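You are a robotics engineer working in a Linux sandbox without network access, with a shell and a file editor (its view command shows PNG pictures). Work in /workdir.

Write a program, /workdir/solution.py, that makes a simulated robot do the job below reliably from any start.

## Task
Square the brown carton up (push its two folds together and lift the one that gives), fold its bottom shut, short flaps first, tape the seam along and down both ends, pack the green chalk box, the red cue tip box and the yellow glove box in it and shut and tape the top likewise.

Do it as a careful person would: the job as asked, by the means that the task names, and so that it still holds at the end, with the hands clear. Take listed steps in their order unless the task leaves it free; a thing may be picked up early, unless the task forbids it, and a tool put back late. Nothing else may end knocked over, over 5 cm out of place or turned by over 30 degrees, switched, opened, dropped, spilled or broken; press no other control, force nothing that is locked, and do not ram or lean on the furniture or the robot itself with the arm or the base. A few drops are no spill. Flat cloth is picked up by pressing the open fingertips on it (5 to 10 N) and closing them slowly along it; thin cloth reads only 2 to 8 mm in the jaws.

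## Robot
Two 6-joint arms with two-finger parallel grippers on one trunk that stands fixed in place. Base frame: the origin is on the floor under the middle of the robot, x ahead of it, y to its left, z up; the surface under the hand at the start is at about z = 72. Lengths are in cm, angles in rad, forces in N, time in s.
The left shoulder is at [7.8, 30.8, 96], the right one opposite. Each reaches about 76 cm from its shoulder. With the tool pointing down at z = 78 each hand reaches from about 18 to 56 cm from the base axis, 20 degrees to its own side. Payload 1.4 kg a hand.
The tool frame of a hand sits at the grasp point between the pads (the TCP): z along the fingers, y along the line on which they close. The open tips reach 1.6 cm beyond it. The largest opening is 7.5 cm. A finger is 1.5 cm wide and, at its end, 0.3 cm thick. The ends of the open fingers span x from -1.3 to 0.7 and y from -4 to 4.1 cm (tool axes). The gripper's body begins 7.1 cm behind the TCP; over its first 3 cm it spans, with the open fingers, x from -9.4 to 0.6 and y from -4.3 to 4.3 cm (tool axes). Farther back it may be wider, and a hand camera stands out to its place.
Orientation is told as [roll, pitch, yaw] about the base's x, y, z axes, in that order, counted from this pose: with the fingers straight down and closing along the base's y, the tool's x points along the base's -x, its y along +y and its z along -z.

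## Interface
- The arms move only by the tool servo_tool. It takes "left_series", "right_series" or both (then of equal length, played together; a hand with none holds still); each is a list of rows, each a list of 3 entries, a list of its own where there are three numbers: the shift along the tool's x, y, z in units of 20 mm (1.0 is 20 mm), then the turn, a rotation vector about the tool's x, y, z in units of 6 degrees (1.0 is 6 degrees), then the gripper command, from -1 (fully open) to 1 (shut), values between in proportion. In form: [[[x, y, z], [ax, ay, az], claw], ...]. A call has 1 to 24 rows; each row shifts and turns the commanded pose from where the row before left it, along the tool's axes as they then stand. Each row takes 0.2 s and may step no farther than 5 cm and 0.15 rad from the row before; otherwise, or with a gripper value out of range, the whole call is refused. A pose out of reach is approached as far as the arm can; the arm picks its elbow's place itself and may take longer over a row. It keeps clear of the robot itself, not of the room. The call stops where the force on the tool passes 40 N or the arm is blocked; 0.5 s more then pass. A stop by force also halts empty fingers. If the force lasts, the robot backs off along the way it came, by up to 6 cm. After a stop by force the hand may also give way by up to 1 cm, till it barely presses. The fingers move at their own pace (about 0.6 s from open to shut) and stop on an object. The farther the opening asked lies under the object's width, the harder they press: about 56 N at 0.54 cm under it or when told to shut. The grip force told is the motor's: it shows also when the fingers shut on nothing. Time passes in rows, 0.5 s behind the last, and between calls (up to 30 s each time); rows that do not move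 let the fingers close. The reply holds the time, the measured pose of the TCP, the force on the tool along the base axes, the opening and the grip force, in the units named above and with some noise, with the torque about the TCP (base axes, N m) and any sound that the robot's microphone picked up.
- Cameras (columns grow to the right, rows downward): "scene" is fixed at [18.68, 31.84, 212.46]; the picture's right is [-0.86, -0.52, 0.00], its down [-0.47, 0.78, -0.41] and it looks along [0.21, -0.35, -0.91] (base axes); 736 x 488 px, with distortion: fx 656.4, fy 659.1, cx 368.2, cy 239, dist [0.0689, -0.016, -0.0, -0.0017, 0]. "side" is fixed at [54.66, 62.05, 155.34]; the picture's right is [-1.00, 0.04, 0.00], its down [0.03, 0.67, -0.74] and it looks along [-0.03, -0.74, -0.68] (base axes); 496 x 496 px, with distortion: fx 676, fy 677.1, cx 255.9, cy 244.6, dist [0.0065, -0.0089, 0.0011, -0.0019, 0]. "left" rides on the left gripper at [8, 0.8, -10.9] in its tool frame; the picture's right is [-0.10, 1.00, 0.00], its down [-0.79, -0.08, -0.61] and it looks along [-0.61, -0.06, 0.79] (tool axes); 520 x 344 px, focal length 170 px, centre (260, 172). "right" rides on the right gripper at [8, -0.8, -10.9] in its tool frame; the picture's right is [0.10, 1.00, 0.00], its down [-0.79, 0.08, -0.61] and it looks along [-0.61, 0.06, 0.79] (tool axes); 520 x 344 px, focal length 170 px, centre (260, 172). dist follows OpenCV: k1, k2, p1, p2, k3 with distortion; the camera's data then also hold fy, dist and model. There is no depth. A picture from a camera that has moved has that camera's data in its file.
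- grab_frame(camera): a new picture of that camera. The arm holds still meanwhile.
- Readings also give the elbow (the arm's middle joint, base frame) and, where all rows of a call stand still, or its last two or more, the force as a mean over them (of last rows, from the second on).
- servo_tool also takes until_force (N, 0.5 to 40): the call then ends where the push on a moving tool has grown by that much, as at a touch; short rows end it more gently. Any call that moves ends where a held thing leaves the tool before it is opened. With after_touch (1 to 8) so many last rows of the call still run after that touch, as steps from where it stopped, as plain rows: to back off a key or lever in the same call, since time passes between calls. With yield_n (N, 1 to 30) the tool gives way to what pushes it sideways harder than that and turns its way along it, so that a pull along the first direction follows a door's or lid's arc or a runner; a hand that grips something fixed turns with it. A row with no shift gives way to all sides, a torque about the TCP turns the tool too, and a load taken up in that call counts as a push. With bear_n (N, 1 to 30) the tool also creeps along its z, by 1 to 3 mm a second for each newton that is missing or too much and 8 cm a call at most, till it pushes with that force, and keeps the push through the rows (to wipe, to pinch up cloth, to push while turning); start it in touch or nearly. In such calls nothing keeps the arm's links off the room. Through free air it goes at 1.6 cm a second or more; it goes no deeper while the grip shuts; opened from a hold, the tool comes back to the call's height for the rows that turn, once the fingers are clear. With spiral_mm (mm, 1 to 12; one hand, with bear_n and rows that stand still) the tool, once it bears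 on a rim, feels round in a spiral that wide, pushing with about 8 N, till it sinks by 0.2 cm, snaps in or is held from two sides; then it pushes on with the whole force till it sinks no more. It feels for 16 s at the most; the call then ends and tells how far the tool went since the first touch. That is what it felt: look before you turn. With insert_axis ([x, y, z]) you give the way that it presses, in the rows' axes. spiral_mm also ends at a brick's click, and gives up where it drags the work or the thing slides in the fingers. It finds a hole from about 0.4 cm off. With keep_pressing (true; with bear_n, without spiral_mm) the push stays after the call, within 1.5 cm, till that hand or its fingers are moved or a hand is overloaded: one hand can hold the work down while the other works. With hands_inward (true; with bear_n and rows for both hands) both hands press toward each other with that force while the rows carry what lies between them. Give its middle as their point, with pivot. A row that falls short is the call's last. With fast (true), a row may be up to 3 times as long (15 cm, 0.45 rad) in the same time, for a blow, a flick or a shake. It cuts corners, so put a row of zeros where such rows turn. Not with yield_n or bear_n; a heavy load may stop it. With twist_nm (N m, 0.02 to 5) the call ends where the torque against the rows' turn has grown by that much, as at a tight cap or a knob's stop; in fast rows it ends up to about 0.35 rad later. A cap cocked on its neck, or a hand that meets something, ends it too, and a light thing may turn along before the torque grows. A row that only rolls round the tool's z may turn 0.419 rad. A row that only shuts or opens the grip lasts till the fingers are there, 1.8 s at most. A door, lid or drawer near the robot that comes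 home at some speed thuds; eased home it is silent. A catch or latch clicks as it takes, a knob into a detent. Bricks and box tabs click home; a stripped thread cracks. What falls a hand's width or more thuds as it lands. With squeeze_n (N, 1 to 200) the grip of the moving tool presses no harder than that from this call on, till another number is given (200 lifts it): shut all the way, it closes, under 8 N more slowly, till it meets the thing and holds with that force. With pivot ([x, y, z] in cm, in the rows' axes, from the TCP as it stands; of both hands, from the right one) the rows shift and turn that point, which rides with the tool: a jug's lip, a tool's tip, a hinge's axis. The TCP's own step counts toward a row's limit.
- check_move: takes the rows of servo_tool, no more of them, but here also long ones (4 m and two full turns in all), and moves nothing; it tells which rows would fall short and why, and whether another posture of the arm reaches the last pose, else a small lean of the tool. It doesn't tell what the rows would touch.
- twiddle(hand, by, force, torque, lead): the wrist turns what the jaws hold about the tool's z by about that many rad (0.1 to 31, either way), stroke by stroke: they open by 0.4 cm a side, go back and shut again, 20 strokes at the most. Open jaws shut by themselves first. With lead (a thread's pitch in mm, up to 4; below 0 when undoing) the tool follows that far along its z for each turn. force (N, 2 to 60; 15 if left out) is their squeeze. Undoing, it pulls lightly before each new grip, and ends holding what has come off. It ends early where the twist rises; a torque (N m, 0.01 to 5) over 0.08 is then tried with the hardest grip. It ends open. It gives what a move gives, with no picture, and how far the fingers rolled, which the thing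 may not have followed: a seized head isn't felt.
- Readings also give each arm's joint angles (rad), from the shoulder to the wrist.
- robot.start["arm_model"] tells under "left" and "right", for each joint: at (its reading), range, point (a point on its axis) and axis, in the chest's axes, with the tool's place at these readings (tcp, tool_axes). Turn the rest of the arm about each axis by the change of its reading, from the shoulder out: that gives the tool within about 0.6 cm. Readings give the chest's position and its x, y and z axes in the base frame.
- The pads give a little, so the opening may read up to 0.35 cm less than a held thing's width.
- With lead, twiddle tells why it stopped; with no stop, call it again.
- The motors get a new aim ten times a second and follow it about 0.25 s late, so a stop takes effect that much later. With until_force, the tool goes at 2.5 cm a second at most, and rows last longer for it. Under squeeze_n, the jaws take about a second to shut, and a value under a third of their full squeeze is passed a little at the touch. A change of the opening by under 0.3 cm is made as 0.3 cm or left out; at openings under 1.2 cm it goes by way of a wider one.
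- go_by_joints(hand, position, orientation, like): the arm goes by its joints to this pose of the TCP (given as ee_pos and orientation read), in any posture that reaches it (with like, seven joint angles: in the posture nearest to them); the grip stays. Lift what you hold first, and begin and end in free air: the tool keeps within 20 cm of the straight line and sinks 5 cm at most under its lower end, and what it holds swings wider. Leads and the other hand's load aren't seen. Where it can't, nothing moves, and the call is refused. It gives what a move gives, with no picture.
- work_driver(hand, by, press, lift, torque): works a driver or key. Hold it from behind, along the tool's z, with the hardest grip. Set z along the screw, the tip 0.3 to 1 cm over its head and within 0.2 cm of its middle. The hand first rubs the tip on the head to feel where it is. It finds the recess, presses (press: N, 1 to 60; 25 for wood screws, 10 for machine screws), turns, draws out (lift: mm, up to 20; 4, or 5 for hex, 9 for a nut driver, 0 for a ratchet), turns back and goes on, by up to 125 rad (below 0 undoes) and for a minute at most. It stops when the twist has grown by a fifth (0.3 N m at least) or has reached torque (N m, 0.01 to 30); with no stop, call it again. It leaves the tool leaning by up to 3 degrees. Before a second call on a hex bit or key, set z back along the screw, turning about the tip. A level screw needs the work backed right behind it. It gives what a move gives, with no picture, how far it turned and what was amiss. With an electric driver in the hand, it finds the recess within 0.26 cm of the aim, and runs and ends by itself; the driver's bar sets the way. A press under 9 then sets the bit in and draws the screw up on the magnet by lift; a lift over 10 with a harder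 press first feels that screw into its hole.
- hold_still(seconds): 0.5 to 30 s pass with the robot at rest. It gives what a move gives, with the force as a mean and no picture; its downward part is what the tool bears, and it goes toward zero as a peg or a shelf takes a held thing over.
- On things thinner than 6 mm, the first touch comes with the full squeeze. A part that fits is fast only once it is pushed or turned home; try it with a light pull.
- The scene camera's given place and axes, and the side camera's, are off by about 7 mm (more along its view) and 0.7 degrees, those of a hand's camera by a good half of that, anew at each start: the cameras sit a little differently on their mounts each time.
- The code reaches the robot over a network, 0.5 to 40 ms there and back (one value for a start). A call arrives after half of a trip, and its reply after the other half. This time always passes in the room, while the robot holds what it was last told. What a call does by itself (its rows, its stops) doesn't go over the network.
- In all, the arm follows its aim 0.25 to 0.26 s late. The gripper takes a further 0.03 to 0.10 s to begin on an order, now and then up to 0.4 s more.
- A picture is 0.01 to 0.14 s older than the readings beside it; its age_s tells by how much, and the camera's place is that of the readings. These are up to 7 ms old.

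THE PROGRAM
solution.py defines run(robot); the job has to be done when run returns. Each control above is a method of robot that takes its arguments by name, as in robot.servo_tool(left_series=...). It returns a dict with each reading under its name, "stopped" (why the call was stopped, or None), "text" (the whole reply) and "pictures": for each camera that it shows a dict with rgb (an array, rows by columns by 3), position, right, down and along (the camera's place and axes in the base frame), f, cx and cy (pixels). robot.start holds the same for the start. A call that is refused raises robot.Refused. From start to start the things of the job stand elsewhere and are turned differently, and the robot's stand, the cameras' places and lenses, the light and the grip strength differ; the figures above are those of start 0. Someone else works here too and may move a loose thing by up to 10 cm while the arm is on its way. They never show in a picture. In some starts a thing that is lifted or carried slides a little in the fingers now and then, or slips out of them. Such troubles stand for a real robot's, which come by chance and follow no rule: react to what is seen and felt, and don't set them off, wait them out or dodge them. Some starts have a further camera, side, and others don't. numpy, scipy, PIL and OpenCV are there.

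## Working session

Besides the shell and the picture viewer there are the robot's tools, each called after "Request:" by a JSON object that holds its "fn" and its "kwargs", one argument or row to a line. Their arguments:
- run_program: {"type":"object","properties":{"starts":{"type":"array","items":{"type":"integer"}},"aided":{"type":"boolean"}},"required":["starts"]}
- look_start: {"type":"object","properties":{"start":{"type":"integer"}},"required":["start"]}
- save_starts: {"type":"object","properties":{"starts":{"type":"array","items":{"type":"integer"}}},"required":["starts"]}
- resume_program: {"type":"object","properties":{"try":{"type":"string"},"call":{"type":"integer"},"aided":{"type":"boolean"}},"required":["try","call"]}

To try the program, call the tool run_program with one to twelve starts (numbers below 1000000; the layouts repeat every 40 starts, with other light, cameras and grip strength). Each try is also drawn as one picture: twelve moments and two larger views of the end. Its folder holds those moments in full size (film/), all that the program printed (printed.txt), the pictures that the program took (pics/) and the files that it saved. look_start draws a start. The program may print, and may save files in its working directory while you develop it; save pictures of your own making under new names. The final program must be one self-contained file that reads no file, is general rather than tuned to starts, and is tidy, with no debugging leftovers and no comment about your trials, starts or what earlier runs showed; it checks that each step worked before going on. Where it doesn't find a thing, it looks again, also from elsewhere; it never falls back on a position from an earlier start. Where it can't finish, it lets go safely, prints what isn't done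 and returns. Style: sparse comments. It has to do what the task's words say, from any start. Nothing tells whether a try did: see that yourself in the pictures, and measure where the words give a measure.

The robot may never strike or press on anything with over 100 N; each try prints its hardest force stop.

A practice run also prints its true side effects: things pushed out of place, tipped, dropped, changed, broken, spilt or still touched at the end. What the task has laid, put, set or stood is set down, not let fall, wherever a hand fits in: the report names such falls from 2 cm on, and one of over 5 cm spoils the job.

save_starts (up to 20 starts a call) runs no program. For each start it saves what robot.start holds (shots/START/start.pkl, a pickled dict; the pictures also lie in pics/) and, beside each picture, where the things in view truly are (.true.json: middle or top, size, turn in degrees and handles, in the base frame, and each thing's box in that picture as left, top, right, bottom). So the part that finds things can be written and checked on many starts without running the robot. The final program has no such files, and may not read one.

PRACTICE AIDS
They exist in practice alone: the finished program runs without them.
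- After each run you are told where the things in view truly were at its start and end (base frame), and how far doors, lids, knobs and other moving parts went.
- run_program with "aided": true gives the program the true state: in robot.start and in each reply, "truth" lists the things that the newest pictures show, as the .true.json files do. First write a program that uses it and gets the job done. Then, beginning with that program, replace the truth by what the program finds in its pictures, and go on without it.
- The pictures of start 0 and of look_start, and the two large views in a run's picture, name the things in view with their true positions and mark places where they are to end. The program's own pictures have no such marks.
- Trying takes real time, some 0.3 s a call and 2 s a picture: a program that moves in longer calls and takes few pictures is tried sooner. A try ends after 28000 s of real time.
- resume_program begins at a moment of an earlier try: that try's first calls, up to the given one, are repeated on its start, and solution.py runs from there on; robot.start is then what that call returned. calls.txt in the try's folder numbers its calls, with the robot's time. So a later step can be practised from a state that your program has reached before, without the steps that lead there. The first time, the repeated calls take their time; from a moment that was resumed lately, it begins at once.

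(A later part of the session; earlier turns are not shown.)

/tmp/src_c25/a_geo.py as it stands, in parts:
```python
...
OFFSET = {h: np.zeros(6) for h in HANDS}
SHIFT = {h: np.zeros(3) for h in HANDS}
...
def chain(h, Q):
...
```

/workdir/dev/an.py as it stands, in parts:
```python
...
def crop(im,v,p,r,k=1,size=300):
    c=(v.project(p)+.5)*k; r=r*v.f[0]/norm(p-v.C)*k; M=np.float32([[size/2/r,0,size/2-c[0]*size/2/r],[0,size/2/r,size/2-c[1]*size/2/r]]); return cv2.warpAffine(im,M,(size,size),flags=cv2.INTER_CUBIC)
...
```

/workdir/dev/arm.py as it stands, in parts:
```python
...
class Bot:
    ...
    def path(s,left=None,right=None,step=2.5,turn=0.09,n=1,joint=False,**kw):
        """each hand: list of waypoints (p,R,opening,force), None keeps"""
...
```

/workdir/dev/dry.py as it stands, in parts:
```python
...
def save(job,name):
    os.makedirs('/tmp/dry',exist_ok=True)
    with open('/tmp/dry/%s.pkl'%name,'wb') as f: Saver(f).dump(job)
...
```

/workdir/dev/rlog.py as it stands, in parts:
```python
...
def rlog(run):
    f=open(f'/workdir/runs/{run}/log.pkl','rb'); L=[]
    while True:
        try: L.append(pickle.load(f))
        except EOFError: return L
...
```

```bash
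cd /workdir && python3 -c "
from PIL import Image
a=Image.open('runs/120_start192/pics/679_left.png').convert('RGB').crop((200,80,340,220)).resize((700,700),Image.LANCZOS)
b=Image.open('runs/120_start192/pics/678_scene.png').convert('RGB').crop((320,210,500,390)).resize((700,700),Image.LANCZOS)
W=Image.new('RGB',(1400,700)); W.paste(a,(0,0)); W.paste(b,(700,0))
W=W.point(lambda v:int(255*(v/255)**.6))
W.save('v/a.jpg',quality=90)
"
```

```text
(no output)
```

View /workdir/v/a.jpg

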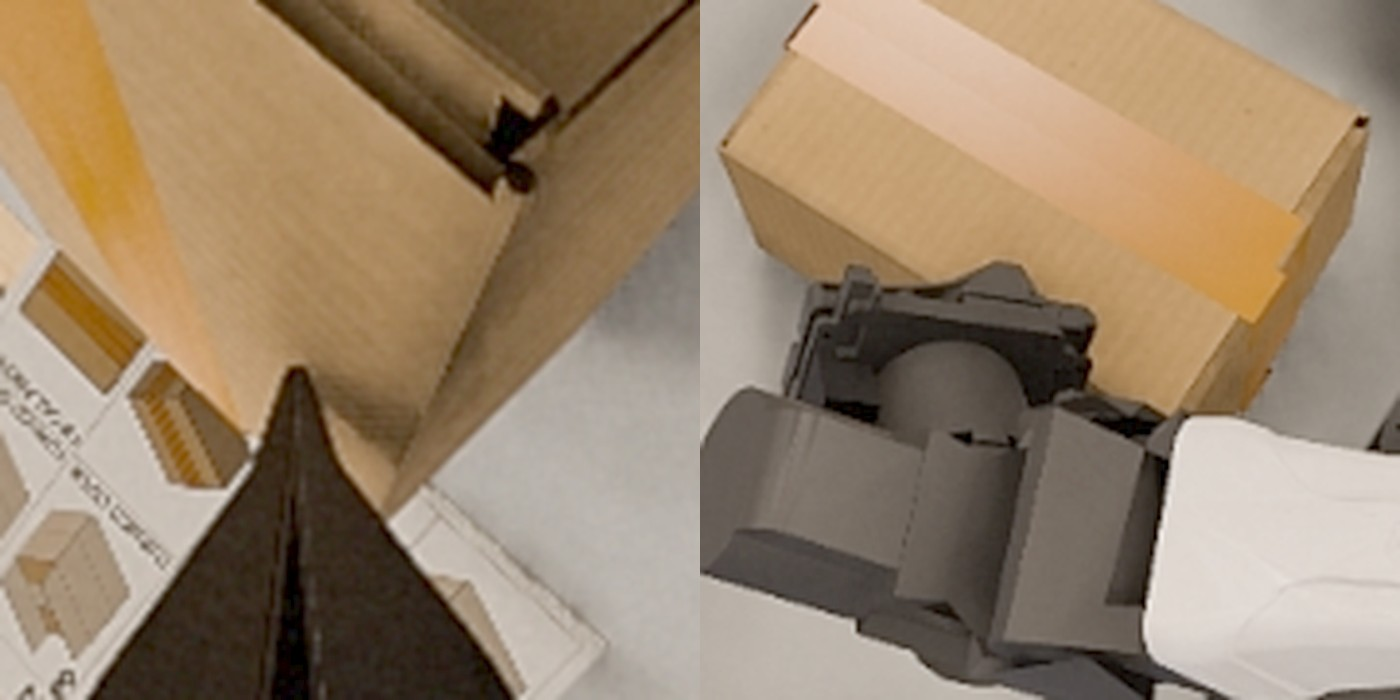

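```bash
cd /workdir && cat dev/mv.py && dev/py dev/mv.py 119_start192 595 630 left; cat src/b_arm.py
```

```text
"""mv.py RUN first last: each call's end pose, error, force, opening"""
import sys; from rlog import *
G=src(); globals().update(G)
L=rlog(sys.argv[1]); a,b=int(sys.argv[2]),int(sys.argv[3]); rd={}
for n,kind,k,r in L:
    if kind=='glance': OFFSET.update(k['OFFSET']); SHIFT.update(k['SHIFT'])
    if kind=='servo_tool': rd=r; rows=max(len(v) for kk,v in k.items() if 'series' in kk)
    if a<=n<=b and kind=='state':
        for h,(aim,sent,drag,w,ang,wt) in k.items():
            if sys.argv[4:] and h!=sys.argv[4]: continue
            g,c=chain(h,aim),chain(h,ang); f=lambda v:' '.join('%.1f'%x for x in v)
            print(n,h[0],'r%d'%rows,'aim',f(g.P),'off',f(c.P-g.P),'z',' '.join('%.2f'%x for x in g.R[:,2]),'x',' '.join('%.2f'%x for x in g.R[:,0]),'F',f(w[:3]),'read',' '.join('%.0f'%x for x in rd[h+'_force']),'o%.1f'%rd[h+'_opening'])
596 l r19 aim 37.0 -1.2 84.3 off 0.5 0.1 -0.7 z 0.45 -0.46 -0.77 x -0.54 0.55 -0.64 F 0.0 0.0 -16.0 read 1 -2 15 o5.0
603 l r21 aim 45.2 -0.3 86.5 off 0.2 0.5 -0.5 z 0.01 -0.82 -0.57 x -0.93 0.21 -0.31 F 0.0 0.0 0.0 read -10 2 1 o0.0
604 l r17 aim 45.2 -0.3 84.0 off -0.5 0.6 -1.0 z 0.01 -0.82 -0.57 x -0.93 0.21 -0.31 F 0.0 0.0 -20.0 read -2 1 22 o0.0
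616 l r14 aim 45.2 -0.3 87.0 off -0.2 0.8 -1.7 z 0.01 -0.82 -0.57 x -0.93 0.21 -0.31 F 0.0 0.0 0.0 read 1 -0 -6 o0.0
625 l r12 aim 37.2 19.5 96.2 off -0.0 0.3 -0.1 z 0.14 -0.86 -0.50 x -0.75 -0.42 0.51 F 0.0 0.0 0.0 read 6 3 -1 o7.5
630 l r14 aim 23.9 5.6 101.9 off -0.0 0.1 -0.1 z 0.57 -0.42 -0.71 x -0.67 -0.74 -0.10 F 0.0 0.0 0.0 read 4 -1 4 o7.5
# ---------------------------------------------------------------- motion

Way = namedtuple('Way', 'p R opening force at', defaults=(None,) * 5)
Load = namedtuple('Load', 'weight centre balls thing origin', defaults=(None, None))
EMPTY = Load(0, 0 * Z, NOTHING)
MOST_LEAD = .49


class Arms:
    """Moves the hands in true coordinates, allowing for joint offsets, friction, loads and pushes."""

    def __init__(self, robot):
        self.robot, self.read, self.heard = robot, dict(robot.start), ''
        self.load = {h: EMPTY for h in HANDS}
        self.opening = {h: self.read[h + '_opening'] for h in HANDS}
        self.sent, self.aim, self.drag, self.wrench, self.unsure = {}, {}, {}, {}, {}
        for h in HANDS:
            self.reset(h)

    def angles(self, h):
        return np.delete(self.read[h + '_joint angles'], 2) + OFFSET[h]

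    def reset(self, h):
        self.sent[h], self.aim[h] = self.angles(h) - OFFSET[h], self.angles(h)
        self.drag[h], self.wrench[h], self.unsure[h] = np.zeros(6), np.zeros(6), True

    def correct(self, h, offset, shift):
        self.aim[h] = self.aim[h] + offset
        OFFSET[h], SHIFT[h] = OFFSET[h] + offset, SHIFT[h] + shift

    def pose(self, h):
        return chain(h, self.angles(h))[:2]

    def goal(self, h):
        return chain(h, self.aim[h])[:2]

    def hull(self, h):
        return hull(chain(h, self.angles(h)), self.width(h), self.load[h].balls)

    def width(self, h):
        return self.read[h + '_opening']

    def give(self, h, direction):
        """How far (cm) a newton bends the arm in a direction."""
        c = chain(h, self.aim[h])
        return (chain(h, self.aim[h] + spring(h, c, direction)).P - c.P) @ direction

    def carrying(self, *hands):
        return any(self.load[h].weight for h in hands)

    def note(self, reply):
        self.read.update({k: v for k, v in reply.items() if k != 'pictures'})
        self.heard += reply.get('heard') or ''

    def wait(self, seconds):
        self.note(self.robot.hold_still(seconds=seconds))

    def lead(self, h, Q, opening, wrenches):
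        """The joint commands under which the arm comes to the true angles Q and exerts the wrenches."""
        c, load, drags = chain(h, Q), self.load[h], []
        for step in np.diff(np.vstack([self.aim[h], Q]), axis=0):
            drags.append(np.clip((drags[-1] if drags else self.drag[h]) + step / (.3 * DEG), -1, 1))
        weight = load.weight * Z
        free = Q + lag(c, np.array(drags), load.weight)
        free += spring(h, c, weight + 0 * c.P, np.cross(c.R @ load.centre / 100, weight))
        push = spring(h, c, wrenches[:, :3], wrenches[:, 3:])
        push /= np.maximum(norm(push, axis=1, keepdims=True) / MOST_LEAD, 1)
        tries = limited(h, free + np.linspace(1, 0, 11)[:, None, None] * push, .01)
        allowed = guard(h, tries, opening) > 0
        allowed[-1] = True
        return tries[allowed.argmax(0), np.arange(len(Q))] - OFFSET[h], drags[-1]

    def play(self, tracks, leeway=3, **options):
        """Run tracks of (true joint angles, opening, wrench), one a hand; rows may fall a little short."""
        tracks = {h: [np.array(column) for column in zip(*track)] for h, track in tracks.items()}
        led, needs = {}, []
        for h, (Q, openings, wrenches) in tracks.items():
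            commands, self.drag[h] = self.lead(h, Q, openings.max(), wrenches)
            led[h] = np.vstack([self.sent[h], commands])
            c = chain(h, led[h])
            needs += [norm(np.diff(c.P, axis=0), axis=1) / 4.5,
                      norm(rotvec(np.swapaxes(c.R[:-1], 1, 2) @ c.R[1:]), axis=1) / .135]
        parts = np.maximum(np.ceil(np.max(needs, 0)), 1).astype(int)
        steps = [(i, (k + 1) / n) for i, n in enumerate(parts) for k in range(n)]
        for first in range(0, len(steps), 24):
            batch, rows, sent = steps[first:first + 24], {}, {}
            for h, (_, openings, _) in tracks.items():
                sent[h] = np.array([self.sent[h]] + [led[h][i] * (1 - u) + led[h][i + 1] * u for i, u in batch])
                c = chain(h, sent[h])
                back = np.swapaxes(c.R[:-1], 1, 2)
                shifts = (back @ np.diff(c.P, axis=0)[..., None])[..., 0] / 2
                turns = rotvec(back @ c.R[1:]) / (6 * DEG)
                rows[h + '_series'] = [[s.tolist(), t.tolist(), float(np.clip(1 - openings[i] / 3.75, -1, 1))]
                                       for s, t, (i, _) in zip(shifts, turns, batch)]
            try:
                reply = self.robot.servo_tool(**rows, **options)
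            except self.robot.Refused as refusal:
                raise Trouble(str(refusal))
            self.note(reply)
            why = reply['stopped'] or next((f'{key}: {reply[key]}' for key in reply if 'out of reach' in key), '')
            row = re.search(r'row (\d+)', why)
            done = min(int(row[1]), len(batch)) if row else len(batch)
            end = batch[done - 1][0]
            for h, (Q, openings, wrenches) in tracks.items():
                self.sent[h], self.aim[h] = sent[h][done], Q[end]
                self.opening[h], self.wrench[h] = openings[end], wrenches[end]
                if reply['stopped'] and f'({OTHER[h]} hand)' not in why:
                    self.reset(h)
                elif why:
                    self.sent[h], self.unsure[h] = sent[h][done - 1:done + 1].mean(0), True
            short = re.search(r'short by ([\d.]+) cm', why)
            lacking = float(short[1]) + .2 if short else 1 if 'left the tool' in why and not self.carrying(*tracks) else np.inf
            if lacking < min(leeway, 1.5):
                rest = {h: list(zip(*track))[min(end + bool(short), len(track[0]) - 1):] for h, track in tracks.items()}
                return self.play(rest, leeway - lacking, **options) if end + bool(short) < len(parts) else None
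            if why:
                raise Trouble(why)

    def move(self, step=2.5, swing=.09, rows=1, squeeze=None, **hands):
        """Lead hands in straight lines through ways; what a way leaves out stays as it is."""
        hands = {h: [ways] if isinstance(ways, Way) else ways for h, ways in hands.items()}
        now = {h: (*self.goal(h), self.opening[h], self.wrench[h]) for h in hands}
        tracks = {h: [] for h in hands}
        for i in range(max(map(len, hands.values()))):
            then, count = {}, rows
            for h, ways in hands.items():
                way = ways[i] if i < len(ways) else Way()
                p, R, opening = (old if new is None else new for old, new in zip(now[h], way[:3]))
                wrench = now[h][3]
                if way.force is not None:
                    wrench = np.r_[way.force, np.cross(0 * Z if way.at is None else way.at - p, way.force) / 100]
                then[h] = p, R, opening, wrench
                count = max(count, norm(p - now[h][0]) / step, norm(rotvec(now[h][1].T @ R)) / swing,
                            norm((wrench - now[h][3])[:3]) / 1.5, norm((wrench - now[h][3])[3:]) / .3)
            count = int(np.ceil(count - 1e-6))
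            u = np.arange(1, count + 1)[:, None] / count
            for h in hands:
                (p0, R0, _, w0), (p1, R1, opening, w1) = now[h], then[h]
                Q = joints(h, p0 + (p1 - p0) * u, R0 @ Rotation.from_rotvec(rotvec(R0.T @ R1) * u).as_matrix())[0]
                if norm(chain(h, Q[-1]).P - p1) > 3 or slack(h, Q).min() < -.15:
                    raise Trouble(f'the {h} hand cannot reach')
                tracks[h] += [(limited(h, q), opening, w0 + (w1 - w0) * k) for q, k in zip(Q, u)]
            now = then
        self.play(tracks, **({} if squeeze is None else {'squeeze_n': squeeze}))

    def grip(self, h, opening, squeeze=200):
        self.move(rows=4 if opening else 7, squeeze=squeeze, **{h: Way(opening=opening)})

    def withdraw(self, h):
        """Draw a hand back or up, whichever there is room for."""
        p, R = self.goal(h)
        shifts = np.array([2 * Z - 5 * R[:, 2], -5 * R[:, 2], 5 * Z, 4 * Z + 3 * X, 4 * Z - 3 * X, 3 * Z, Z - 2 * R[:, 2]])
        Q, margin = joints(h, p + shifts, np.broadcast_to(R, (len(shifts), 3, 3)))
        body = hull(chain(h, Q), self.width(h), self.load[h].balls)
        spare = np.min([10 * margin, guard(h, Q, self.width(h)), apart(body, self.hull(OTHER[h])) - .5], 0)
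        if spare.max() > 0:
            self.move(step=1.5, **{h: Way(p + shifts[(spare > 0).argmax()], force=0 * Z)})

    def let_go(self):
        """Ease off, open hands that carry nothing, and draw back."""
        with suppress(Trouble):
            self.move(rows=4, **{h: Way(*self.pose(h), force=0 * Z) for h in HANDS})
        for h in HANDS:
            if not self.carrying(h) and self.width(h) < 7:
                with suppress(Trouble):
                    self.grip(h, min(self.width(h) + 3.5, 7.5))
            with suppress(Trouble):
                self.withdraw(h)

    def settle(self, h):
        """Name the commanded pose anew: it is lost at a stop, and drifts when rows fall short by too little to be told."""
        if self.unsure[h]:
            self.reset(h)
        c = chain(h, self.sent[h])
        try:
            self.note(self.robot.go_by_joints(
                hand=h, position=(c.P - SHIFT[h]).tolist(), like=np.insert(self.sent[h], 2, 0).tolist(),
                orientation=Rotation.from_matrix(c.R * [-1, 1, -1]).as_euler('xyz').tolist()))
            self.unsure[h] = False
        except self.robot.Refused:
            pass

    def glide(self, **routes):
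        """Follow routes of joint angles through free air; hands given together arrive together."""
        fine, count = {}, 1
        for h, route in routes.items():
            if self.unsure[h]:
                self.settle(h)
            points = np.vstack([self.aim[h]] + list(route))
            Q = np.vstack([np.linspace(a, b, 20) for a, b in zip(points, points[1:])])
            c = chain(h, Q)
            pace = np.max([norm(np.diff(c.P, axis=0), axis=1) / 3.6, abs(np.diff(Q, axis=0)).max(1) / .11,
                           norm(rotvec(np.swapaxes(c.R[:-1], 1, 2) @ c.R[1:]), axis=1) / .11], 0)
            fine[h] = Q, np.r_[0, np.cumsum(pace + 1e-9)] * (1.25 if self.load[h].weight else 1)
            count = max(count, int(np.ceil(fine[h][1][-1])))
        u = np.r_[np.arange(1, count) / count, 1 - .35 / count, 1]
        self.play({h: [(q, self.opening[h], np.zeros(6)) for q in np.transpose([np.interp(u * t[-1], t, j) for j in Q.T])]
                   for h, (Q, t) in fine.items()})
        for h in routes:
            if norm(self.pose(h)[0] - self.goal(h)[0]) > .75:
                self.settle(h)

    def route(self, h, goal, blocks, other, opening, seed):
        """Joint angles that lead to the goal, and by how much they lack the room that is wanted."""
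        rng, start, held, weights = np.random.default_rng(seed), self.aim[h], self.load[h].balls, vec(1.5, 1.5, 1.2, .8, .8, .4)
        blocks = list(blocks) + [TOP]

        def clear(Q):
            c = chain(h, Q)
            body = np.concatenate([skin(c, opening, held), links(c)], -2)
            return np.stack([room(body, blocks), np.minimum(guard(h, Q, opening), room(body, [PLATE])) + 1,
                             apart(hull(c, opening, held), other) - 1.2], -1)

        ends = clear(np.array([start, goal])) - .3

        def lack(Q):
            eased = [e + 5 * norm((Q - q) * weights, axis=-1)[..., None] for e, q in zip(ends, (start, goal))]
            return np.maximum(np.minimum(3, np.minimum(*eased)) - clear(Q), 0).max(-1)

        plain, drawn = [start, goal], []
        for q, far in ((start, goal), (goal, start)):
            c = chain(h, q)
            shifts = np.vstack([vec([8, 0], [16, 0], [24, 0], [2, -6], [6, -11]) @ [Z, c.R[:, 2]], rng.uniform(.2, 1, (120, 1)) * (
                5 * rng.normal(size=(120, 3)) + rng.uniform([0, -12], [20, 0], (120, 2)) @ [Z, c.R[:, 2]])])
            near = joints(h, c.P + shifts, np.broadcast_to(c.R, (125, 3, 3)))[0]
            plain.append(limited(h, near[:5], .02))
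            drawn.append(near[5:] + (far - q) * rng.uniform(0, .6, (120, 6)) * (rng.random((120, 1)) < .5))
        between = start + (goal - start) * rng.random((160, 6)) + rng.normal(size=(160, 6)) * [.25, .2, .3, .3, .25, .2]
        drawn = limited(h, np.vstack(drawn + [between - rng.random((160, 1)) * [0, .5, .2, 0, 0, 0]]), .08)
        nodes = np.vstack(plain + [drawn[np.argsort(lack(drawn) + .01 * rng.random(len(drawn)))[:40 + 35 * seed]]])
        length = norm((nodes[:, None] - nodes) * weights, axis=-1)
        lacks, checked, best = 0 * length, set(), (np.inf, None, None)
        for attempt in range(120):
            if attempt == 1:
                u = np.linspace(0, 1, 12)[1:, None, None, None] ** 2
                lacks[:2] = np.maximum(lacks[:2], lack(nodes[:2, None] * (1 - u) + nodes * u).max(0))
                lacks[:, :2] = lacks[:2].T
            if attempt == 12:
                i, j = np.triu_indices(len(nodes))
                lacks[i, j] = lacks[j, i] = np.maximum(lacks[i, j], lack((nodes[i] + nodes[j]) / 2))
            before, path = dijkstra(length + .1 + 4 * lacks, indices=1, return_predecessors=True)[1], [0]
            while path[-1] != 1:
                path.append(before[path[-1]])
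            edges = list(zip(path, path[1:]))
            fresh = set(edges) - checked
            for i, j in fresh:
                lacks[i, j] = lacks[j, i] = lack(np.linspace(nodes[i], nodes[j], int(length[i, j] * 16) + 3)).max()
            checked |= fresh
            total = sum(length[e] + .1 + 4 * lacks[e] for e in edges)
            if total < best[0]:
                best = total, nodes[path[1:]], max(lacks[e] for e in edges)
            if not fresh or total < length[0, 1] + .2:
                break
        return best[1:]

    def travel(self, h, goal, blocks, opening=None):
        """Go through free air to a way, or to joint angles."""
        if isinstance(goal, Way):
            opening, (goal, margin) = goal.opening, joints(h, goal.p, goal.R)
            if margin < -.03:
                raise Trouble(f'the {h} hand cannot reach')
        opening = self.opening[h] if opening is None else opening
        for seed in range(3):
            route, lack = self.route(h, limited(h, goal), blocks, self.hull(OTHER[h]), max(opening, self.width(h)), seed)
            if lack < 1.6 + .4 * seed:
                self.opening[h] = opening
                try:
                    return self.glide(**{h: route})
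                except Trouble as trouble:
                    if 'out of reach' not in str(trouble):
                        raise
        raise NoWay(f'the {h} hand finds no free way')
```

```bash
cd /workdir && cat > /tmp/q9.py <<'EOF'
import sys,glob,os; from rlog import *
G=src(); globals().update(G)
for d in sorted(glob.glob('runs/11[69]_start*')):
    name=os.path.basename(d)
    try: L=rlog(name)
    except Exception as e: print(name,'nolog'); continue
    rd={}; prev=None; out=[]; last=None
    for n,kind,k,r in L:
        if kind=='glance': OFFSET.update(k['OFFSET']); SHIFT.update(k['SHIFT'])
        if kind=='servo_tool': rd=r
        if kind=='state' and 'left' in k:
            aim,sent,drag,w,ang,wt=k['left']; g,c=chain('left',aim),chain('left',ang)
            if abs(w[2]+20)<.01 and abs(w[0])<.01: prev=(n,g.R,(c.P-g.P),g.P[2])
            elif prev and abs(w[2])<.01:
                R=prev[1]
                print(name,prev[0],'z%.1f'%prev[3],'zz %.2f xz %.2f yz %.2f'%(R[2,2],R[2,0],R[2,1]),'press off',np.round(prev[2],1),'lift',np.round(c.P-g.P,1),'F',np.round(rd['left_force']))
                prev=None
EOF
dev/py /tmp/q9.py 2>&1 | cut -c1-150; grep -n "def tacky" -A8 src/*.py; grep -n "def tcp" -A12 src/a_geo.py
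```

```text
116_start142 318 z91.7 zz -0.71 xz -0.39 yz -0.59 press off [-0.8  0.3 -1. ] lift [-0.   0.4  0.1] F [ 0. -0. -4.]
116_start142 727 z84.0 zz -0.57 xz -0.31 yz -0.76 press off [-0.6  0.6 -1. ] lift [-0.2  0.4  0.1] F [-1. -1. -3.]
116_start143 259 z91.7 zz -0.82 xz -0.22 yz -0.53 press off [-0.4  0.3 -1. ] lift [ 0.2  0.4 -1.4] F [-4.  1. -2.]
116_start143 602 z83.9 zz -0.57 xz -0.06 yz -0.82 press off [-0.3  0.4 -1. ] lift [ 0.3  0.3 -0.1] F [ 5. -1. -3.]
116_start144 279 z91.4 zz -0.57 xz -0.31 yz -0.76 press off [-0.5  0.4 -1.3] lift [0.1 0.2 0.1] F [ 1.  0. -4.]
116_start144 625 z84.3 zz -0.71 xz -0.40 yz -0.58 press off [-0.4  0.7 -1.2] lift [ 0.4  0.4 -0.3] F [-0. -1. -4.]
116_start144 681 z84.3 zz -0.71 xz -0.40 yz -0.58 press off [-0.3  0.8 -1.2] lift [ 0.4  0.6 -0.3] F [ 1.  0. -4.]
116_start145 275 z91.5 zz -0.57 xz 0.25 yz -0.78 press off [ 0.2  0.2 -1.2] lift [ 0.5  0.4 -0.1] F [ 6. -2. -2.]
116_start145 646 z84.1 zz -0.57 xz 0.25 yz -0.78 press off [-0.1  0.1 -1.2] lift [-0.1  0.3 -1.9] F [ 1. -2. -7.]
116_start146 340 z91.5 zz -0.57 xz 0.25 yz -0.78 press off [-0.   0.3 -1.2] lift [ 0.   0.4 -1.3] F [-2.  0. -3.]
116_start146 681 z84.3 zz -0.71 xz -0.40 yz -0.58 press off [-0.7  0.7 -1. ] lift [-0.2  0.5 -0.3] F [ 0. -0. -3.]
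116_start147 331 z91.4 zz -0.57 xz -0.31 yz -0.76 press off [-0.5  0.6 -1.1] lift [-0.   0.9 -0.9] F [-1. -0. -4.]
116_start147 640 z84.2 zz -0.82 xz 0.03 yz -0.57 press off [ 0.1  0.3 -0.7] lift [ 0.   0.2 -0.3] F [-0. -1. -4.]
116_start150 395 z91.5 zz -0.71 xz -0.15 yz -0.69 press off [-0.2  0.3 -1. ] lift [ 0.1  0.4 -0.4] F [-1. -1. -4.]
116_start150 732 z84.1 zz -0.57 xz 0.25 yz -0.78 press off [-0.1  0.3 -1.1] lift [ 0.1  0.2 -0.4] F [-1. -1. -4.]
116_start155 294 z91.7 zz -0.71 xz -0.40 yz -0.58 press off [-0.6  0.4 -1. ] lift [ 0.   0.2 -1.1] F [-6.  3. -3.]
116_start155 351 z91.7 zz -0.71 xz -0.40 yz -0.58 press off [-0.5  0.2 -0.9] lift [ 0.2  0.3 -0.8] F [-7.  2. -2.]
116_start155 765 z84.3 zz -0.71 xz -0.40 yz -0.58 press off [-0.6  0.4 -1. ] lift [ 0.1  0.2 -0.1] F [ 2. -1. -4.]
116_start172 354 z91.5 zz -0.71 xz -0.15 yz -0.69 press off [-0.3  0.4 -0.9] lift [ 0.3  0.4 -1.4] F [-7.  3. -3.]
116_start172 675 z84.1 zz -0.71 xz -0.15 yz -0.69 press off [-0.5  0.3 -0.9] lift [ 0.   0.  -0.2] F [-0. -0. -3.]
116_start173 404 z91.5 zz -0.71 xz -0.15 yz -0.69 press off [-0.2  0.3 -0.9] lift [ 0.2  0.5 -1.9] F [-5.  3. -4.]
116_start173 765 z84.1 zz -0.71 xz -0.15 yz -0.69 press off [-0.3  0.3 -0.9] lift [ 0.   0.2 -0.4] F [-1.  0. -4.]
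119_start188 421 z91.5 zz -0.71 xz -0.15 yz -0.69 press off [-0.2  0.3 -0.9] lift [ 0.2  0.5 -0.1] F [-1.  0. -4.]
119_start188 789 z84.0 zz -0.57 xz -0.31 yz -0.76 press off [-0.4  0.4 -0.9] lift [-0.1  0.7 -1.8] F [-0. -2. -6.]
119_start189 333 z91.5 zz -0.57 xz 0.25 yz -0.78 press off [-0.1  0.2 -1.3] lift [ 0.2  0.3 -0.3] F [-0. -0. -4.]
119_start189 666 z84.1 zz -0.57 xz 0.25 yz -0.78 press off [-0.1  0.3 -1.3] lift [-0.2  0.6 -1.6] F [-1. -0. -6.]
119_start190 530 z91.3 zz -0.57 xz -0.06 yz -0.82 press off [-0.   0.2 -1.1] lift [ 0.3  0.4 -0.2] F [-0. -0. -4.]
119_start190 926 z84.1 zz -0.57 xz 0.25 yz -0.78 press off [ 0.1  0.3 -1.2] lift [ 0.2  0.2 -0. ] F [ 3.  0. -2.]
119_start192 247 z91.4 zz -0.57 xz -0.31 yz -0.76 press off [-0.4  0.6 -1.1] lift [ 0.1  0.6 -0.9] F [-0.  0. -5.]
119_start192 604 z84.0 zz -0.57 xz -0.31 yz -0.76 press off [-0.5  0.6 -1. ] lift [-0.2  0.8 -1.7] F [ 1. -0. -6.]
119_start193 284 z91.8 zz -0.82 xz -0.41 yz -0.41 press off [-0.5  0.3 -0.9] lift [ 0.2  0.3 -1.3] F [-3.  2. -3.]
119_start193 342 z91.8 zz -0.82 xz -0.41 yz -0.41 press off [-0.6  0.6 -1. ] lift [ 0.3  0.4 -1.2] F [-0.  0. -2.]
119_start193 704 z84.0 zz -0.57 xz -0.31 yz -0.76 press off [-0.6  0.5 -1.1] lift [-0.2  0.6 -1.7] F [-1. -1. -6.]
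119_start194 334 z91.7 zz -0.71 xz -0.39 yz -0.59 press off [-0.7  0.7 -1.4] lift [ 0.   0.5 -0.2] F [ 0. -0. -4.]
119_start194 687 z83.9 zz -0.57 xz -0.06 yz -0.82 press off [ 0.1  0.4 -1.2] lift [ 0.3  0.4 -0.2] F [ 0. -0. -3.]
119_start196 394 z91.7 zz -0.71 xz -0.39 yz -0.59 press off [-0.9  0.5 -1.3] lift [-0.2  0.8 -0.2] F [ 1. -0. -3.]
119_start196 780 z84.3 zz -0.82 xz -0.22 yz -0.53 press off [-0.5  0.5 -1. ] lift [ 0.1  0.4 -0.4] F [ 0. -0. -3.]
119_start196 838 z84.3 zz -0.82 xz -0.22 yz -0.53 press off [-0.5  0.5 -1. ] lift [-0.   0.4 -0.2] F [-1. -0. -3.]
119_start197 277 z91.5 zz -0.71 xz -0.15 yz -0.69 press off [-0.3  0.4 -1.1] lift [ 0.2  0.4 -0.4] F [-1. -0. -4.]
119_start197 338 z91.5 zz -0.71 xz -0.15 yz -0.69 press off [-0.2  0.2 -1.2] lift [ 0.3  0.5 -0.3] F [-2.  0. -3.]
119_start197 721 z84.1 zz -0.71 xz -0.15 yz -0.69 press off [-0.5  0.3 -1.1] lift [-0.1  0.2 -0.2] F [-0.  1. -4.]
119_start214 435 z91.4 zz -0.57 xz -0.31 yz -0.76 press off [-0.4  0.4 -1.1] lift [ 0.   0.5 -0.8] F [-1. -0. -5.]
119_start214 833 z84.1 zz -0.57 xz 0.25 yz -0.78 press off [-0.   0.3 -0.9] lift [-0.2  0.6 -1.7] F [-2. -1. -6.]
src/a_geo.py:100:def tacky(R, face=Z):
src/a_geo.py-101-    """Those orientations in which a fingertip bears on a face with its pad; leaning onto one of its edges, it slides."""
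src/a_geo.py-102-    return R[abs(R[..., 0] @ face) < -.62 * R[..., 2] @ face]
src/a_geo.py-103-
src/a_geo.py-104-
src/a_geo.py-105-def near(R, most):
src/a_geo.py-106-    """Orientations within so many degrees of R, and what share of that each is off."""
src/a_geo.py-107-    grid = np.transpose(combinations(*[np.linspace(-1, 1, 9)] * 3))
src/a_geo.py-108-    grid = grid[norm(grid, axis=1) <= 1]
274:def tcp(point, R, push=None):
275-    """The TCP that puts the fingertips at a point; with a push, the corner of them that leads."""
276-    if push is None:
277-        return point - R @ TIP
278-    lead = np.clip(4 * apply(np.swapaxes(R, -1, -2), unit(push)), -1, 1) * [.75, .3, 0]
279-    return point - apply(R, lead + TIP)
280-
281-
282-TIP_EDGES = np.array([[x, y * (.3 + .15 * up), 1.6 - up] for up in np.arange(0, 4, .15) for x in (.6, -.9 - up) for y in (1, -1)])
283-
284-
285-def jut(R, face, along, span):
286-    """How far shut fingers stand out from their tips toward a sheet that ends so far beyond these."""
```

```bash
cd /workdir && sed -n '/^def worth/,/^def tcp/p' src/a_geo.py; sed -n '/^def rate/,/^def worth/p' src/a_geo.py | head -60; cat dev/mk.sh
```

```text
def worth(spare):
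    return np.minimum(spare, 2.5) + 30 * np.minimum(spare - .3, 0)


def rate(h, stages, cost=0, keep=60):
    """Rank candidate hand poses (the first axis of each stage) by cost and by the least room they leave."""
    n = max(len(s.P) if s.P.ndim > 1 else 1 for s in stages)
    found = [joints(h, np.broadcast_to(s.P, (n, 3)), np.broadcast_to(s.R, (n, 3, 3))) for s in stages]
    index, cost = np.arange(n), cost + sum((np.exp(((stages[0].R * R).sum((-1, -2)) - 3) / .06) for R in SHUNNED[h]), np.zeros(n))
    spare = np.minimum(3, 10 * np.min([margin for _, margin in found], 0))

    def prune(most):
        order = np.argsort(cost[index] - worth(spare))[:most]
        order = order[spare[order] > min(0, spare[order].max() - .5)]
        return index[order], spare[order]

    led = []
    index, spare = prune(n)
    for s, (Q, _) in zip(stages, found):
        led.append(Q.copy())
        if s.force.any():
            led[-1][index] += spring(h, chain(h, Q[index]), s.force)
            spare = np.minimum(spare, np.minimum(10 * slack(h, led[-1][index]), guard(h, led[-1][index], s.opening)) + .5)
        spare = np.minimum(spare, guard(h, Q[index], s.opening))
    for s, (Q, _) in zip(stages, found):
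        index, spare = prune(1500)
        c = chain(h, Q[index])
        spare = np.minimum(spare, np.minimum(room(links(c), s.blocks), 3 * room(skin(c, s.opening, s.held), s.blocks)))
    index, spare = prune(keep)
    return Options(index, spare, cost[index], [hull(chain(h, Q[index]), s.opening, s.held) for s, Q in zip(stages, led)])


def pair(first, second, together):
    """The best two options and their room, given which of their stages happen together."""
    gap = np.min([[apart(one, second.hulls[j]) for one in first.hulls[i]] for i, j in together], 0)
    a, b = first.room[:, None], second.room[None]
    spare = np.minimum(gap - 1, np.minimum(a, b))
    value = worth(spare) + .1 * (a + b) + .03 * np.minimum(gap, 8) - first.cost[:, None] - second.cost
    i, j = np.unravel_index(value.argmax(), value.shape)
    return first.index[i], second.index[j], spare[i, j]
def rate(h, stages, cost=0, keep=60):
    """Rank candidate hand poses (the first axis of each stage) by cost and by the least room they leave."""
    n = max(len(s.P) if s.P.ndim > 1 else 1 for s in stages)
    found = [joints(h, np.broadcast_to(s.P, (n, 3)), np.broadcast_to(s.R, (n, 3, 3))) for s in stages]
    index, cost = np.arange(n), cost + sum((np.exp(((stages[0].R * R).sum((-1, -2)) - 3) / .06) for R in SHUNNED[h]), np.zeros(n))
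    spare = np.minimum(3, 10 * np.min([margin for _, margin in found], 0))

    def prune(most):
        order = np.argsort(cost[index] - worth(spare))[:most]
        order = order[spare[order] > min(0, spare[order].max() - .5)]
        return index[order], spare[order]

    led = []
    index, spare = prune(n)
    for s, (Q, _) in zip(stages, found):
        led.append(Q.copy())
        if s.force.any():
            led[-1][index] += spring(h, chain(h, Q[index]), s.force)
            spare = np.minimum(spare, np.minimum(10 * slack(h, led[-1][index]), guard(h, led[-1][index], s.opening)) + .5)
        spare = np.minimum(spare, guard(h, Q[index], s.opening))
    for s, (Q, _) in zip(stages, found):
        index, spare = prune(1500)
        c = chain(h, Q[index])
        spare = np.minimum(spare, np.minimum(room(links(c), s.blocks), 3 * room(skin(c, s.opening, s.held), s.blocks)))
    index, spare = prune(keep)
    return Options(index, spare, cost[index], [hull(chain(h, Q[index]), s.opening, s.held) for s, Q in zip(stages, led)])


def pair(first, second, together):
    """The best two options and their room, given which of their stages happen together."""
    gap = np.min([[apart(one, second.hulls[j]) for one in first.hulls[i]] for i, j in together], 0)
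    a, b = first.room[:, None], second.room[None]
    spare = np.minimum(gap - 1, np.minimum(a, b))
    value = worth(spare) + .1 * (a + b) + .03 * np.minimum(gap, 8) - first.cost[:, None] - second.cost
    i, j = np.unravel_index(value.argmax(), value.shape)
    return first.index[i], second.index[j], spare[i, j]
#!/bin/bash
# mk.sh [UPTO] [RESUME run] : build solution.py with the dev tail
cd /workdir; echo -e "\nUPTO=${1:-99}; RESUME='${2:-}'" > /tmp/cfg.py; python3 dev/build.py dev/tail.py /tmp/cfg.py "${@:3}"; python3 -m py_compile solution.py
```

```bash
cd /workdir && cat src/g_bench.py
```

```text
# ---------------------------------------------------------------- keeping track of the table

# Joint angles from which the hand cameras see the table from many sides; the last ones are the arms' rest.
TOUR = {'left': vec([.21, -.35, 2.18, .69, .85, -1.83], [.31, .71, .62, 1.42, .96, -1.59], [.74, -.03, 1.65, 1.06, 1.61, -1.8],
                    [1.1, -.55, 2.46, .4, 2.14, -1.68], [.4, -.05, 1.74, .76, 1.26, .23], [.51, .72, .58, 1.35, 1.24, -.08],
                    [.12, .48, 1.13, 1.41, .8, 1.74], [.33, -.47, 2.37, .36, 1.07, 1.66], [1.04, -.6, 2.5, .19, 1.72, 1.39],
                    [.15, .28, 1.3, 1.18, 1.33, -.3], [.05, 0, 1.65, 1.15, 1, -.2]),
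        'right': vec([.19, -.09, 1.63, 1.09, 1.33, -.15], [1.05, -.56, 2.17, .99, 2.1, -.2], [.95, -.4, 1.98, 1.4, 2.12, 1.71],
                     [.1, .23, 1.27, 1.41, 1.56, 1.88], [-.56, -.05, 1.85, 1.32, .7, 1.82], [-.6, -.2, 1.7, 1.5, 1.6, 1.5],
                     [-.5, .05, 1.45, 1.5, 1.6, -1.5], [.13, .43, 1.09, 1.36, 1.5, -1.88], [.71, -.46, 2.12, .91, 1.95, -1.86],
                     [-.57, -.5, 2.1, 1.19, .88, -1.77], [-.35, -.1, 1.72, 1.35, .95, -.7])}
UNSEEN = block(vec(70, 0, 85), 55 * X, 150 * Y, 13 * Z)
EYE, GAZES = vec(8, 0, -10.9), unit(vec([-.22, 0, 1], [-.25, .85, 1], [-.25, -.85, 1]))


class Bench:
    """What lies where."""

    def __init__(self, arms):
        self.arms, self.eyes, self.white = arms, Eyes(arms), {}
        self.carton, self.gun, self.boxes = Lying([0, 0, -135, 2]), Gun([0, 0, -45]), [Box(paint) for paint in BOXES]
        self.fixed, self.loose, self.sights = [TOP, UNSEEN], [], []
        self.scene = vec(*arms.robot.start['pictures']['scene']['position'])

    def blocks(self, *without):
        without += tuple(load.thing for load in self.arms.load.values())
        return self.fixed + [grown(b, .6) for thing in self.loose if thing not in without and not thing.floor for b in thing.blocks()]

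    def inside(self, points):
        """How far points lie from the table's front edge and from its left one."""
        return (points - self.corner) @ self.inward.T

    def safe(self, points):
        return self.inside(points).min((-1, -2)) + 2

    def go(self, h, goal):
        """Take a hand somewhere; tells whether the other one had to give way."""
        try:
            return self.arms.travel(h, goal, self.blocks())
        except NoWay:
            self.arms.travel(OTHER[h], TOUR[OTHER[h]][-1], self.blocks())
            self.arms.travel(h, goal, self.blocks())
            return True

    def set_down(self, h, way=None):
        """Set down what a hand holds, by default where it was taken."""
        arms, load = self.arms, self.arms.load[h]
        way = way or load.origin
        self.go(h, Way(way.p + 7 * Z, way.R))
        arms.move(step=1.5, **{h: Way(way.p + 1.5 * Z)})
        arms.move(step=.4, **{h: Way(way.p - .3 * Z)})
        arms.load[h], load.thing.x = EMPTY, load.thing.carried(load.origin, *way[:2])
        arms.move(rows=2, **{h: Way()})
        arms.grip(h, way.opening)
        arms.move(**{h: Way(way.p + 7 * Z)})

    def tour(self):
        arms, views = self.arms, []
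        for h in HANDS:
            p = arms.goal(h)[0]
            arms.move(**{h: Way(vec(*p[:2], max(p[2], 103.5)) + 3 * unit((BASE[h] - p) * [1, 1, 0]))})
        for h in HANDS:
            arms.travel(h, TOUR[h][-1], [UNSEEN])
        for h in HANDS:
            for angles in TOUR[h]:
                arms.travel(h, angles, [UNSEEN])
                views.append(self.eyes.shoot(h))
        return views + [self.eyes.shoot('scene')]

    def survey(self):
        views = self.tour()
        points = self.eyes.calibrate(views)
        for camera in (*HANDS, 'scene'):
            plain = np.vstack([cv2.remap(view.rgb, np.float32(view.project(GRID[25:55, 50:90])), None, 1).reshape(-1, 3)
                               for view in views if view.camera == camera]).astype(float)
            self.white[camera] = np.median(plain[(plain.min(1) > 70) & (plain.max(1) < 1.3 * plain.min(1))], 0)
        sights = [Sight(view, self.white[view.camera]) for view in views]
        self.corner, away = table_corner(sights)
        self.furnish(away, leaflet(points))
        back, along = np.moveaxis(self.inside(GRID), -1, 0)
        table = (back > 0) & (back < 42) & (along > 0)
        for thing, where in ((self.carton, along < 60), *((box, along < 35) for box in self.boxes),
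                             (self.gun, (along > 45) & (GRID[..., 1] < -20) & (GRID[..., 0] > 7))):
            self.find(thing, sights, table & where)
            self.loose.append(thing)
        self.fence()

    def furnish(self, away, tent):
        """Beyond the table's left edge there is a rail, and at its back the leaflet."""
        along = np.cross(away, Z)
        self.inward = np.array([away, along])
        self.fixed = [TOP, block(self.corner + 30 * away - 30.5 * along, 90 * away, 30 * along, 9 * Z)] + (
            tent or [block(self.corner + 50 * away + 40 * along, 12 * away, 30 * along, 27 * Z)])

    def fence(self):
        """What lies beyond the gun is not part of the job."""
        away, along = self.inward
        self.fixed.append(block(self.corner + 40 * away + (self.inside(self.gun.at)[1] + 42) * along, 40 * away, 30 * along, 7 * Z))

    def search(self, thing, sights, where):
        blocks = self.blocks(thing)[1:]
        votes = np.where(where, heat(sights, thing.paint, thing.height, blocks), np.float32(-1))
        plain, keen = peak(votes, thing.across), peak(np.maximum(votes, 0), thing.across)
        return max((self.search_at(thing, sights, at, blocks) for at in [plain, keen][:1 + (norm(plain - keen) > 5)]),
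                   key=lambda found: found.score)

    def search_at(self, thing, sights, at, blocks):
        sights = sorted(sights, key=lambda sight: -sight.shows(at + thing.height * Z, thing.across / 2))[:6]
        tries = [fit(sights, thing.shape, [*(at - thing.ahead * heading(yaw))[:2], yaw, *thing.x[3:]],
                     2.5 * vec(*thing.spread), blocks, 10) for yaw in thing.x[2] + vec(*thing.turns)]
        return fit(sights, thing.shape, max(tries, key=lambda found: found.score).x, thing.spread, blocks)

    def find(self, thing, sights, where):
        found = self.search(thing, sights, where)
        if found.fill > thing.least and found.seen > 1.5:
            thing.x = found.x
        else:
            thing.x[:2] = found.x[:2]
            if self.look(thing, 2.5) > 2:
                self.look(thing, 2.5)

    def behold(self):
        self.sights = [Sight(self.eyes.shoot(camera), self.white[camera]) for camera in (*HANDS, 'scene')]
        return self.sights

    def glance(self, thing, doubt=1, around=False, earlier=()):
        """Find a thing anew from where the hands are; gives how far off it was, or None if it is not seen well."""
        sights = [*earlier, *self.behold()]
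        found = fit(sights, thing.shape, thing.x, doubt * vec(*thing.spread), self.blocks(thing)[1:])
        if around and (found.fill < thing.least + .15 or thing.gap(found.x) > 3):
            other = self.search(thing, sights, norm(GRID - thing.at - thing.ahead * thing.axes[:, 0], axis=-1) < 16)
            found = other if other.score > found.score + 3 else found
        if around and isinstance(thing, Box):
            other = fit(sights, thing.tipped().shape, found.x, 1.5 * vec(*thing.spread), self.blocks(thing)[1:])
            if other.score > 1.08 * found.score > 0:
                thing.size, found = thing.tipped().size, other
        trusted = (1.2, 3, np.inf)[around + int(found.seen > 1.2)]
        if found.fill < thing.least or found.seen < .5 or thing.gap(found.x) > trusted:
            return None
        off, thing.x = thing.gap(found.x), found.x
        return off

    def slip(self):
        """How far the roller of the held gun is from where it should be, in the gun's axes."""
        def shape(x):
            Q = axes @ spin(1, x[:, 3] * DEG)
            return {'roll': (p + x[:, :3] @ axes.T)[:, None, None] + (GUN_PAINTS['roll'] - HOLD[0]) @ np.swapaxes(Q, 1, 2)[:, None]}

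        (p, R), load = self.arms.pose('right'), self.arms.load['right']
        axes, sights = R @ HOLD[1].T, [Sight(self.eyes.shoot(h), self.white[h], False) for h in HANDS]
        found = fit(sights, shape, np.zeros(4), (.5, .3, 1, 2))
        if found.fill < .4 or self.arms.width('right') < 1.2:
            raise Trouble('the gun is not in the fingers as it was taken')
        off = found.x[:3] + (spin(1, found.x[3] * DEG) - np.eye(3)) @ (ROLLER - HOLD[0])
        if norm(off) > 2.2:
            self.arms.load['right'] = load._replace(origin=load.origin._replace(p=load.origin.p - self.gun.axes @ found.x[:3]))
            raise Trouble('the gun has slid in the fingers')
        return off

    def tape_seen(self, carton):
        """What the last pictures say for tape (up to 1) or against it: at four spots of the seam, and down the two ends."""
        u, v, top = carton.side(0)[0], carton.side(2)[0], carton.at + carton.top * Z
        spots = [(top + along * u, Z) for along in (-8.5, -3, 3, 8.5)] + [(top + 11.4 * out - 1.8 * Z, out) for out in (u, -u)]
        votes = [[cv2.remap(sight.map('tape'), np.float32([sight.view.project(spot + np.outer((-1, 0, 1), v))]), None, 1).mean()
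                  for sight in self.sights if unit(sight.view.C - spot) @ out > .2] for spot, out in spots]
        return vec(*(max(filter(None, row), default=0) for row in votes))

    def watch(self, h, thing, avoid=NOTHING, variant=0):
        """Take a hand to where its camera sees a thing and the scene camera still does; it peers under the plate sideways."""
        arms, point = self.arms, thing.at + thing.height * Z + thing.ahead * thing.axes[:, 0]
        spots, now = thing.outline() + thing.height / 2 * Z, place(*arms.goal(h), EYE[None])
        under = distance(spots, [UNDER_PLATE]).min() < 0
        R = cone(-Z, (0, 15, 30, 45, 60), 12 if under else 8)
        i, j, far = combinations(range(len(R)), range(3 if under else 1), vec(20, 27, 36))
        R, gaze = R[i], apply(R[i], GAZES[j])
        eye = point - (far + thing.across)[:, None] * gaze
        P, rays = eye - R @ EYE, (spots - eye[:, None]) @ R
        missed = (abs(np.arctan2(-rays[..., 0], rays[..., 2]) / DEG - 11) > 17).mean(1)
        shaded = (distance(np.linspace(spots, eye[:, None], 20), [PLATE]).min(0) < .5).mean(1)
        cost = (3 * (1 - gaze @ unit(heading(SIDE[h] * (70 + 40 * variant)) - 1.3 * Z)) + 4 * missed + 32 * shaded ** 2
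                + .2 * norm(joints(h, P, R)[0] - arms.aim[h], axis=1) + (far > 30) / 2 + np.maximum(SIDE[h] * P[:, 1], 0) / 12
                + abs(variant) * np.maximum(3 - norm(eye - now, axis=1) / 4, 0))
        load, blocks = arms.load[h], [grown(b, 1.5) for b in self.blocks()] + [PLATE, grown(TOP, 7)]
        options = rate(h, [Stage(P, R, blocks, 7.5, 0 * Z, load.balls)], cost, 200)
        hulls, line = options.hulls[0], unit(self.scene - point)
        aside = (norm(np.cross(hulls[..., :3] - point, line), axis=-1) - hulls[..., 3]).min(1)
        spare = np.minimum(options.room, apart(hulls, np.vstack([arms.hull(OTHER[h]), avoid])) - 3.5)
        best = (1.5 * worth(spare) - options.cost + .15 * np.minimum(aside, thing.across)).argmax()
        i = options.index[best]
        goal = Way(P[i], R[i], None if load.weight else 7.5) if spare[best] > 0 else TOUR[h][-1]
        self.go(h, goal)

    def look(self, thing, doubt=1.5):
        """Look at a thing with all cameras, and again from elsewhere if it is not seen well."""
        earlier = []
        for variant in (0, -1, 1):
            for h in HANDS:
                try:
                    self.watch(h, thing, variant=variant)
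                except Trouble:
                    self.arms.let_go()
            off = self.glance(thing, doubt, True, earlier)
            if off is not None:
                return off
            earlier += self.sights
        raise Trouble(f'the {thing.name} is not to be seen')

    def adopt(self, carton):
        self.loose[self.loose.index(self.carton)] = self.carton = carton

    def seek(self, *states):
        """The carton as it would lie in each of these states, the likeliest first; the hands keep high above it."""
        for h in HANDS:
            self.arms.travel(h, TOUR[h][-1], self.blocks() + [UNSEEN])
        sights, where, fits = self.behold(), norm(GRID - self.carton.at, axis=-1) < 30, []
        for state in states:
            self.adopt(state)
            fits.append(self.search(state, sights, where))
        return [states[i].but(fits[i].x) for i in np.argsort([-found.score for found in fits])]

    def identify(self, *states):
        """Find out in which of these states the carton is; the first one is expected.

        It has the same outline either way up, and only the tape tells which it is."""
        self.adopt(states[0])
        for h in HANDS:
            with suppress(Trouble):
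                self.watch(h, self.carton)
        seen = self.glance(self.carton, 2, True) is not None
        fits = [fit(self.sights, state.shape, state.x, 3 * vec(*state.spread), self.blocks(self.carton)[1:]) for state in states]
        best = np.argmax([found.score + (300 * self.tape_seen(state.but(found.x))[:4].mean() if state.taped else 0)
                          for state, found in zip(states, fits)])
        if best or not seen:
            self.adopt(states[best].but(fits[best].x))
            self.look(self.carton, 2)
```

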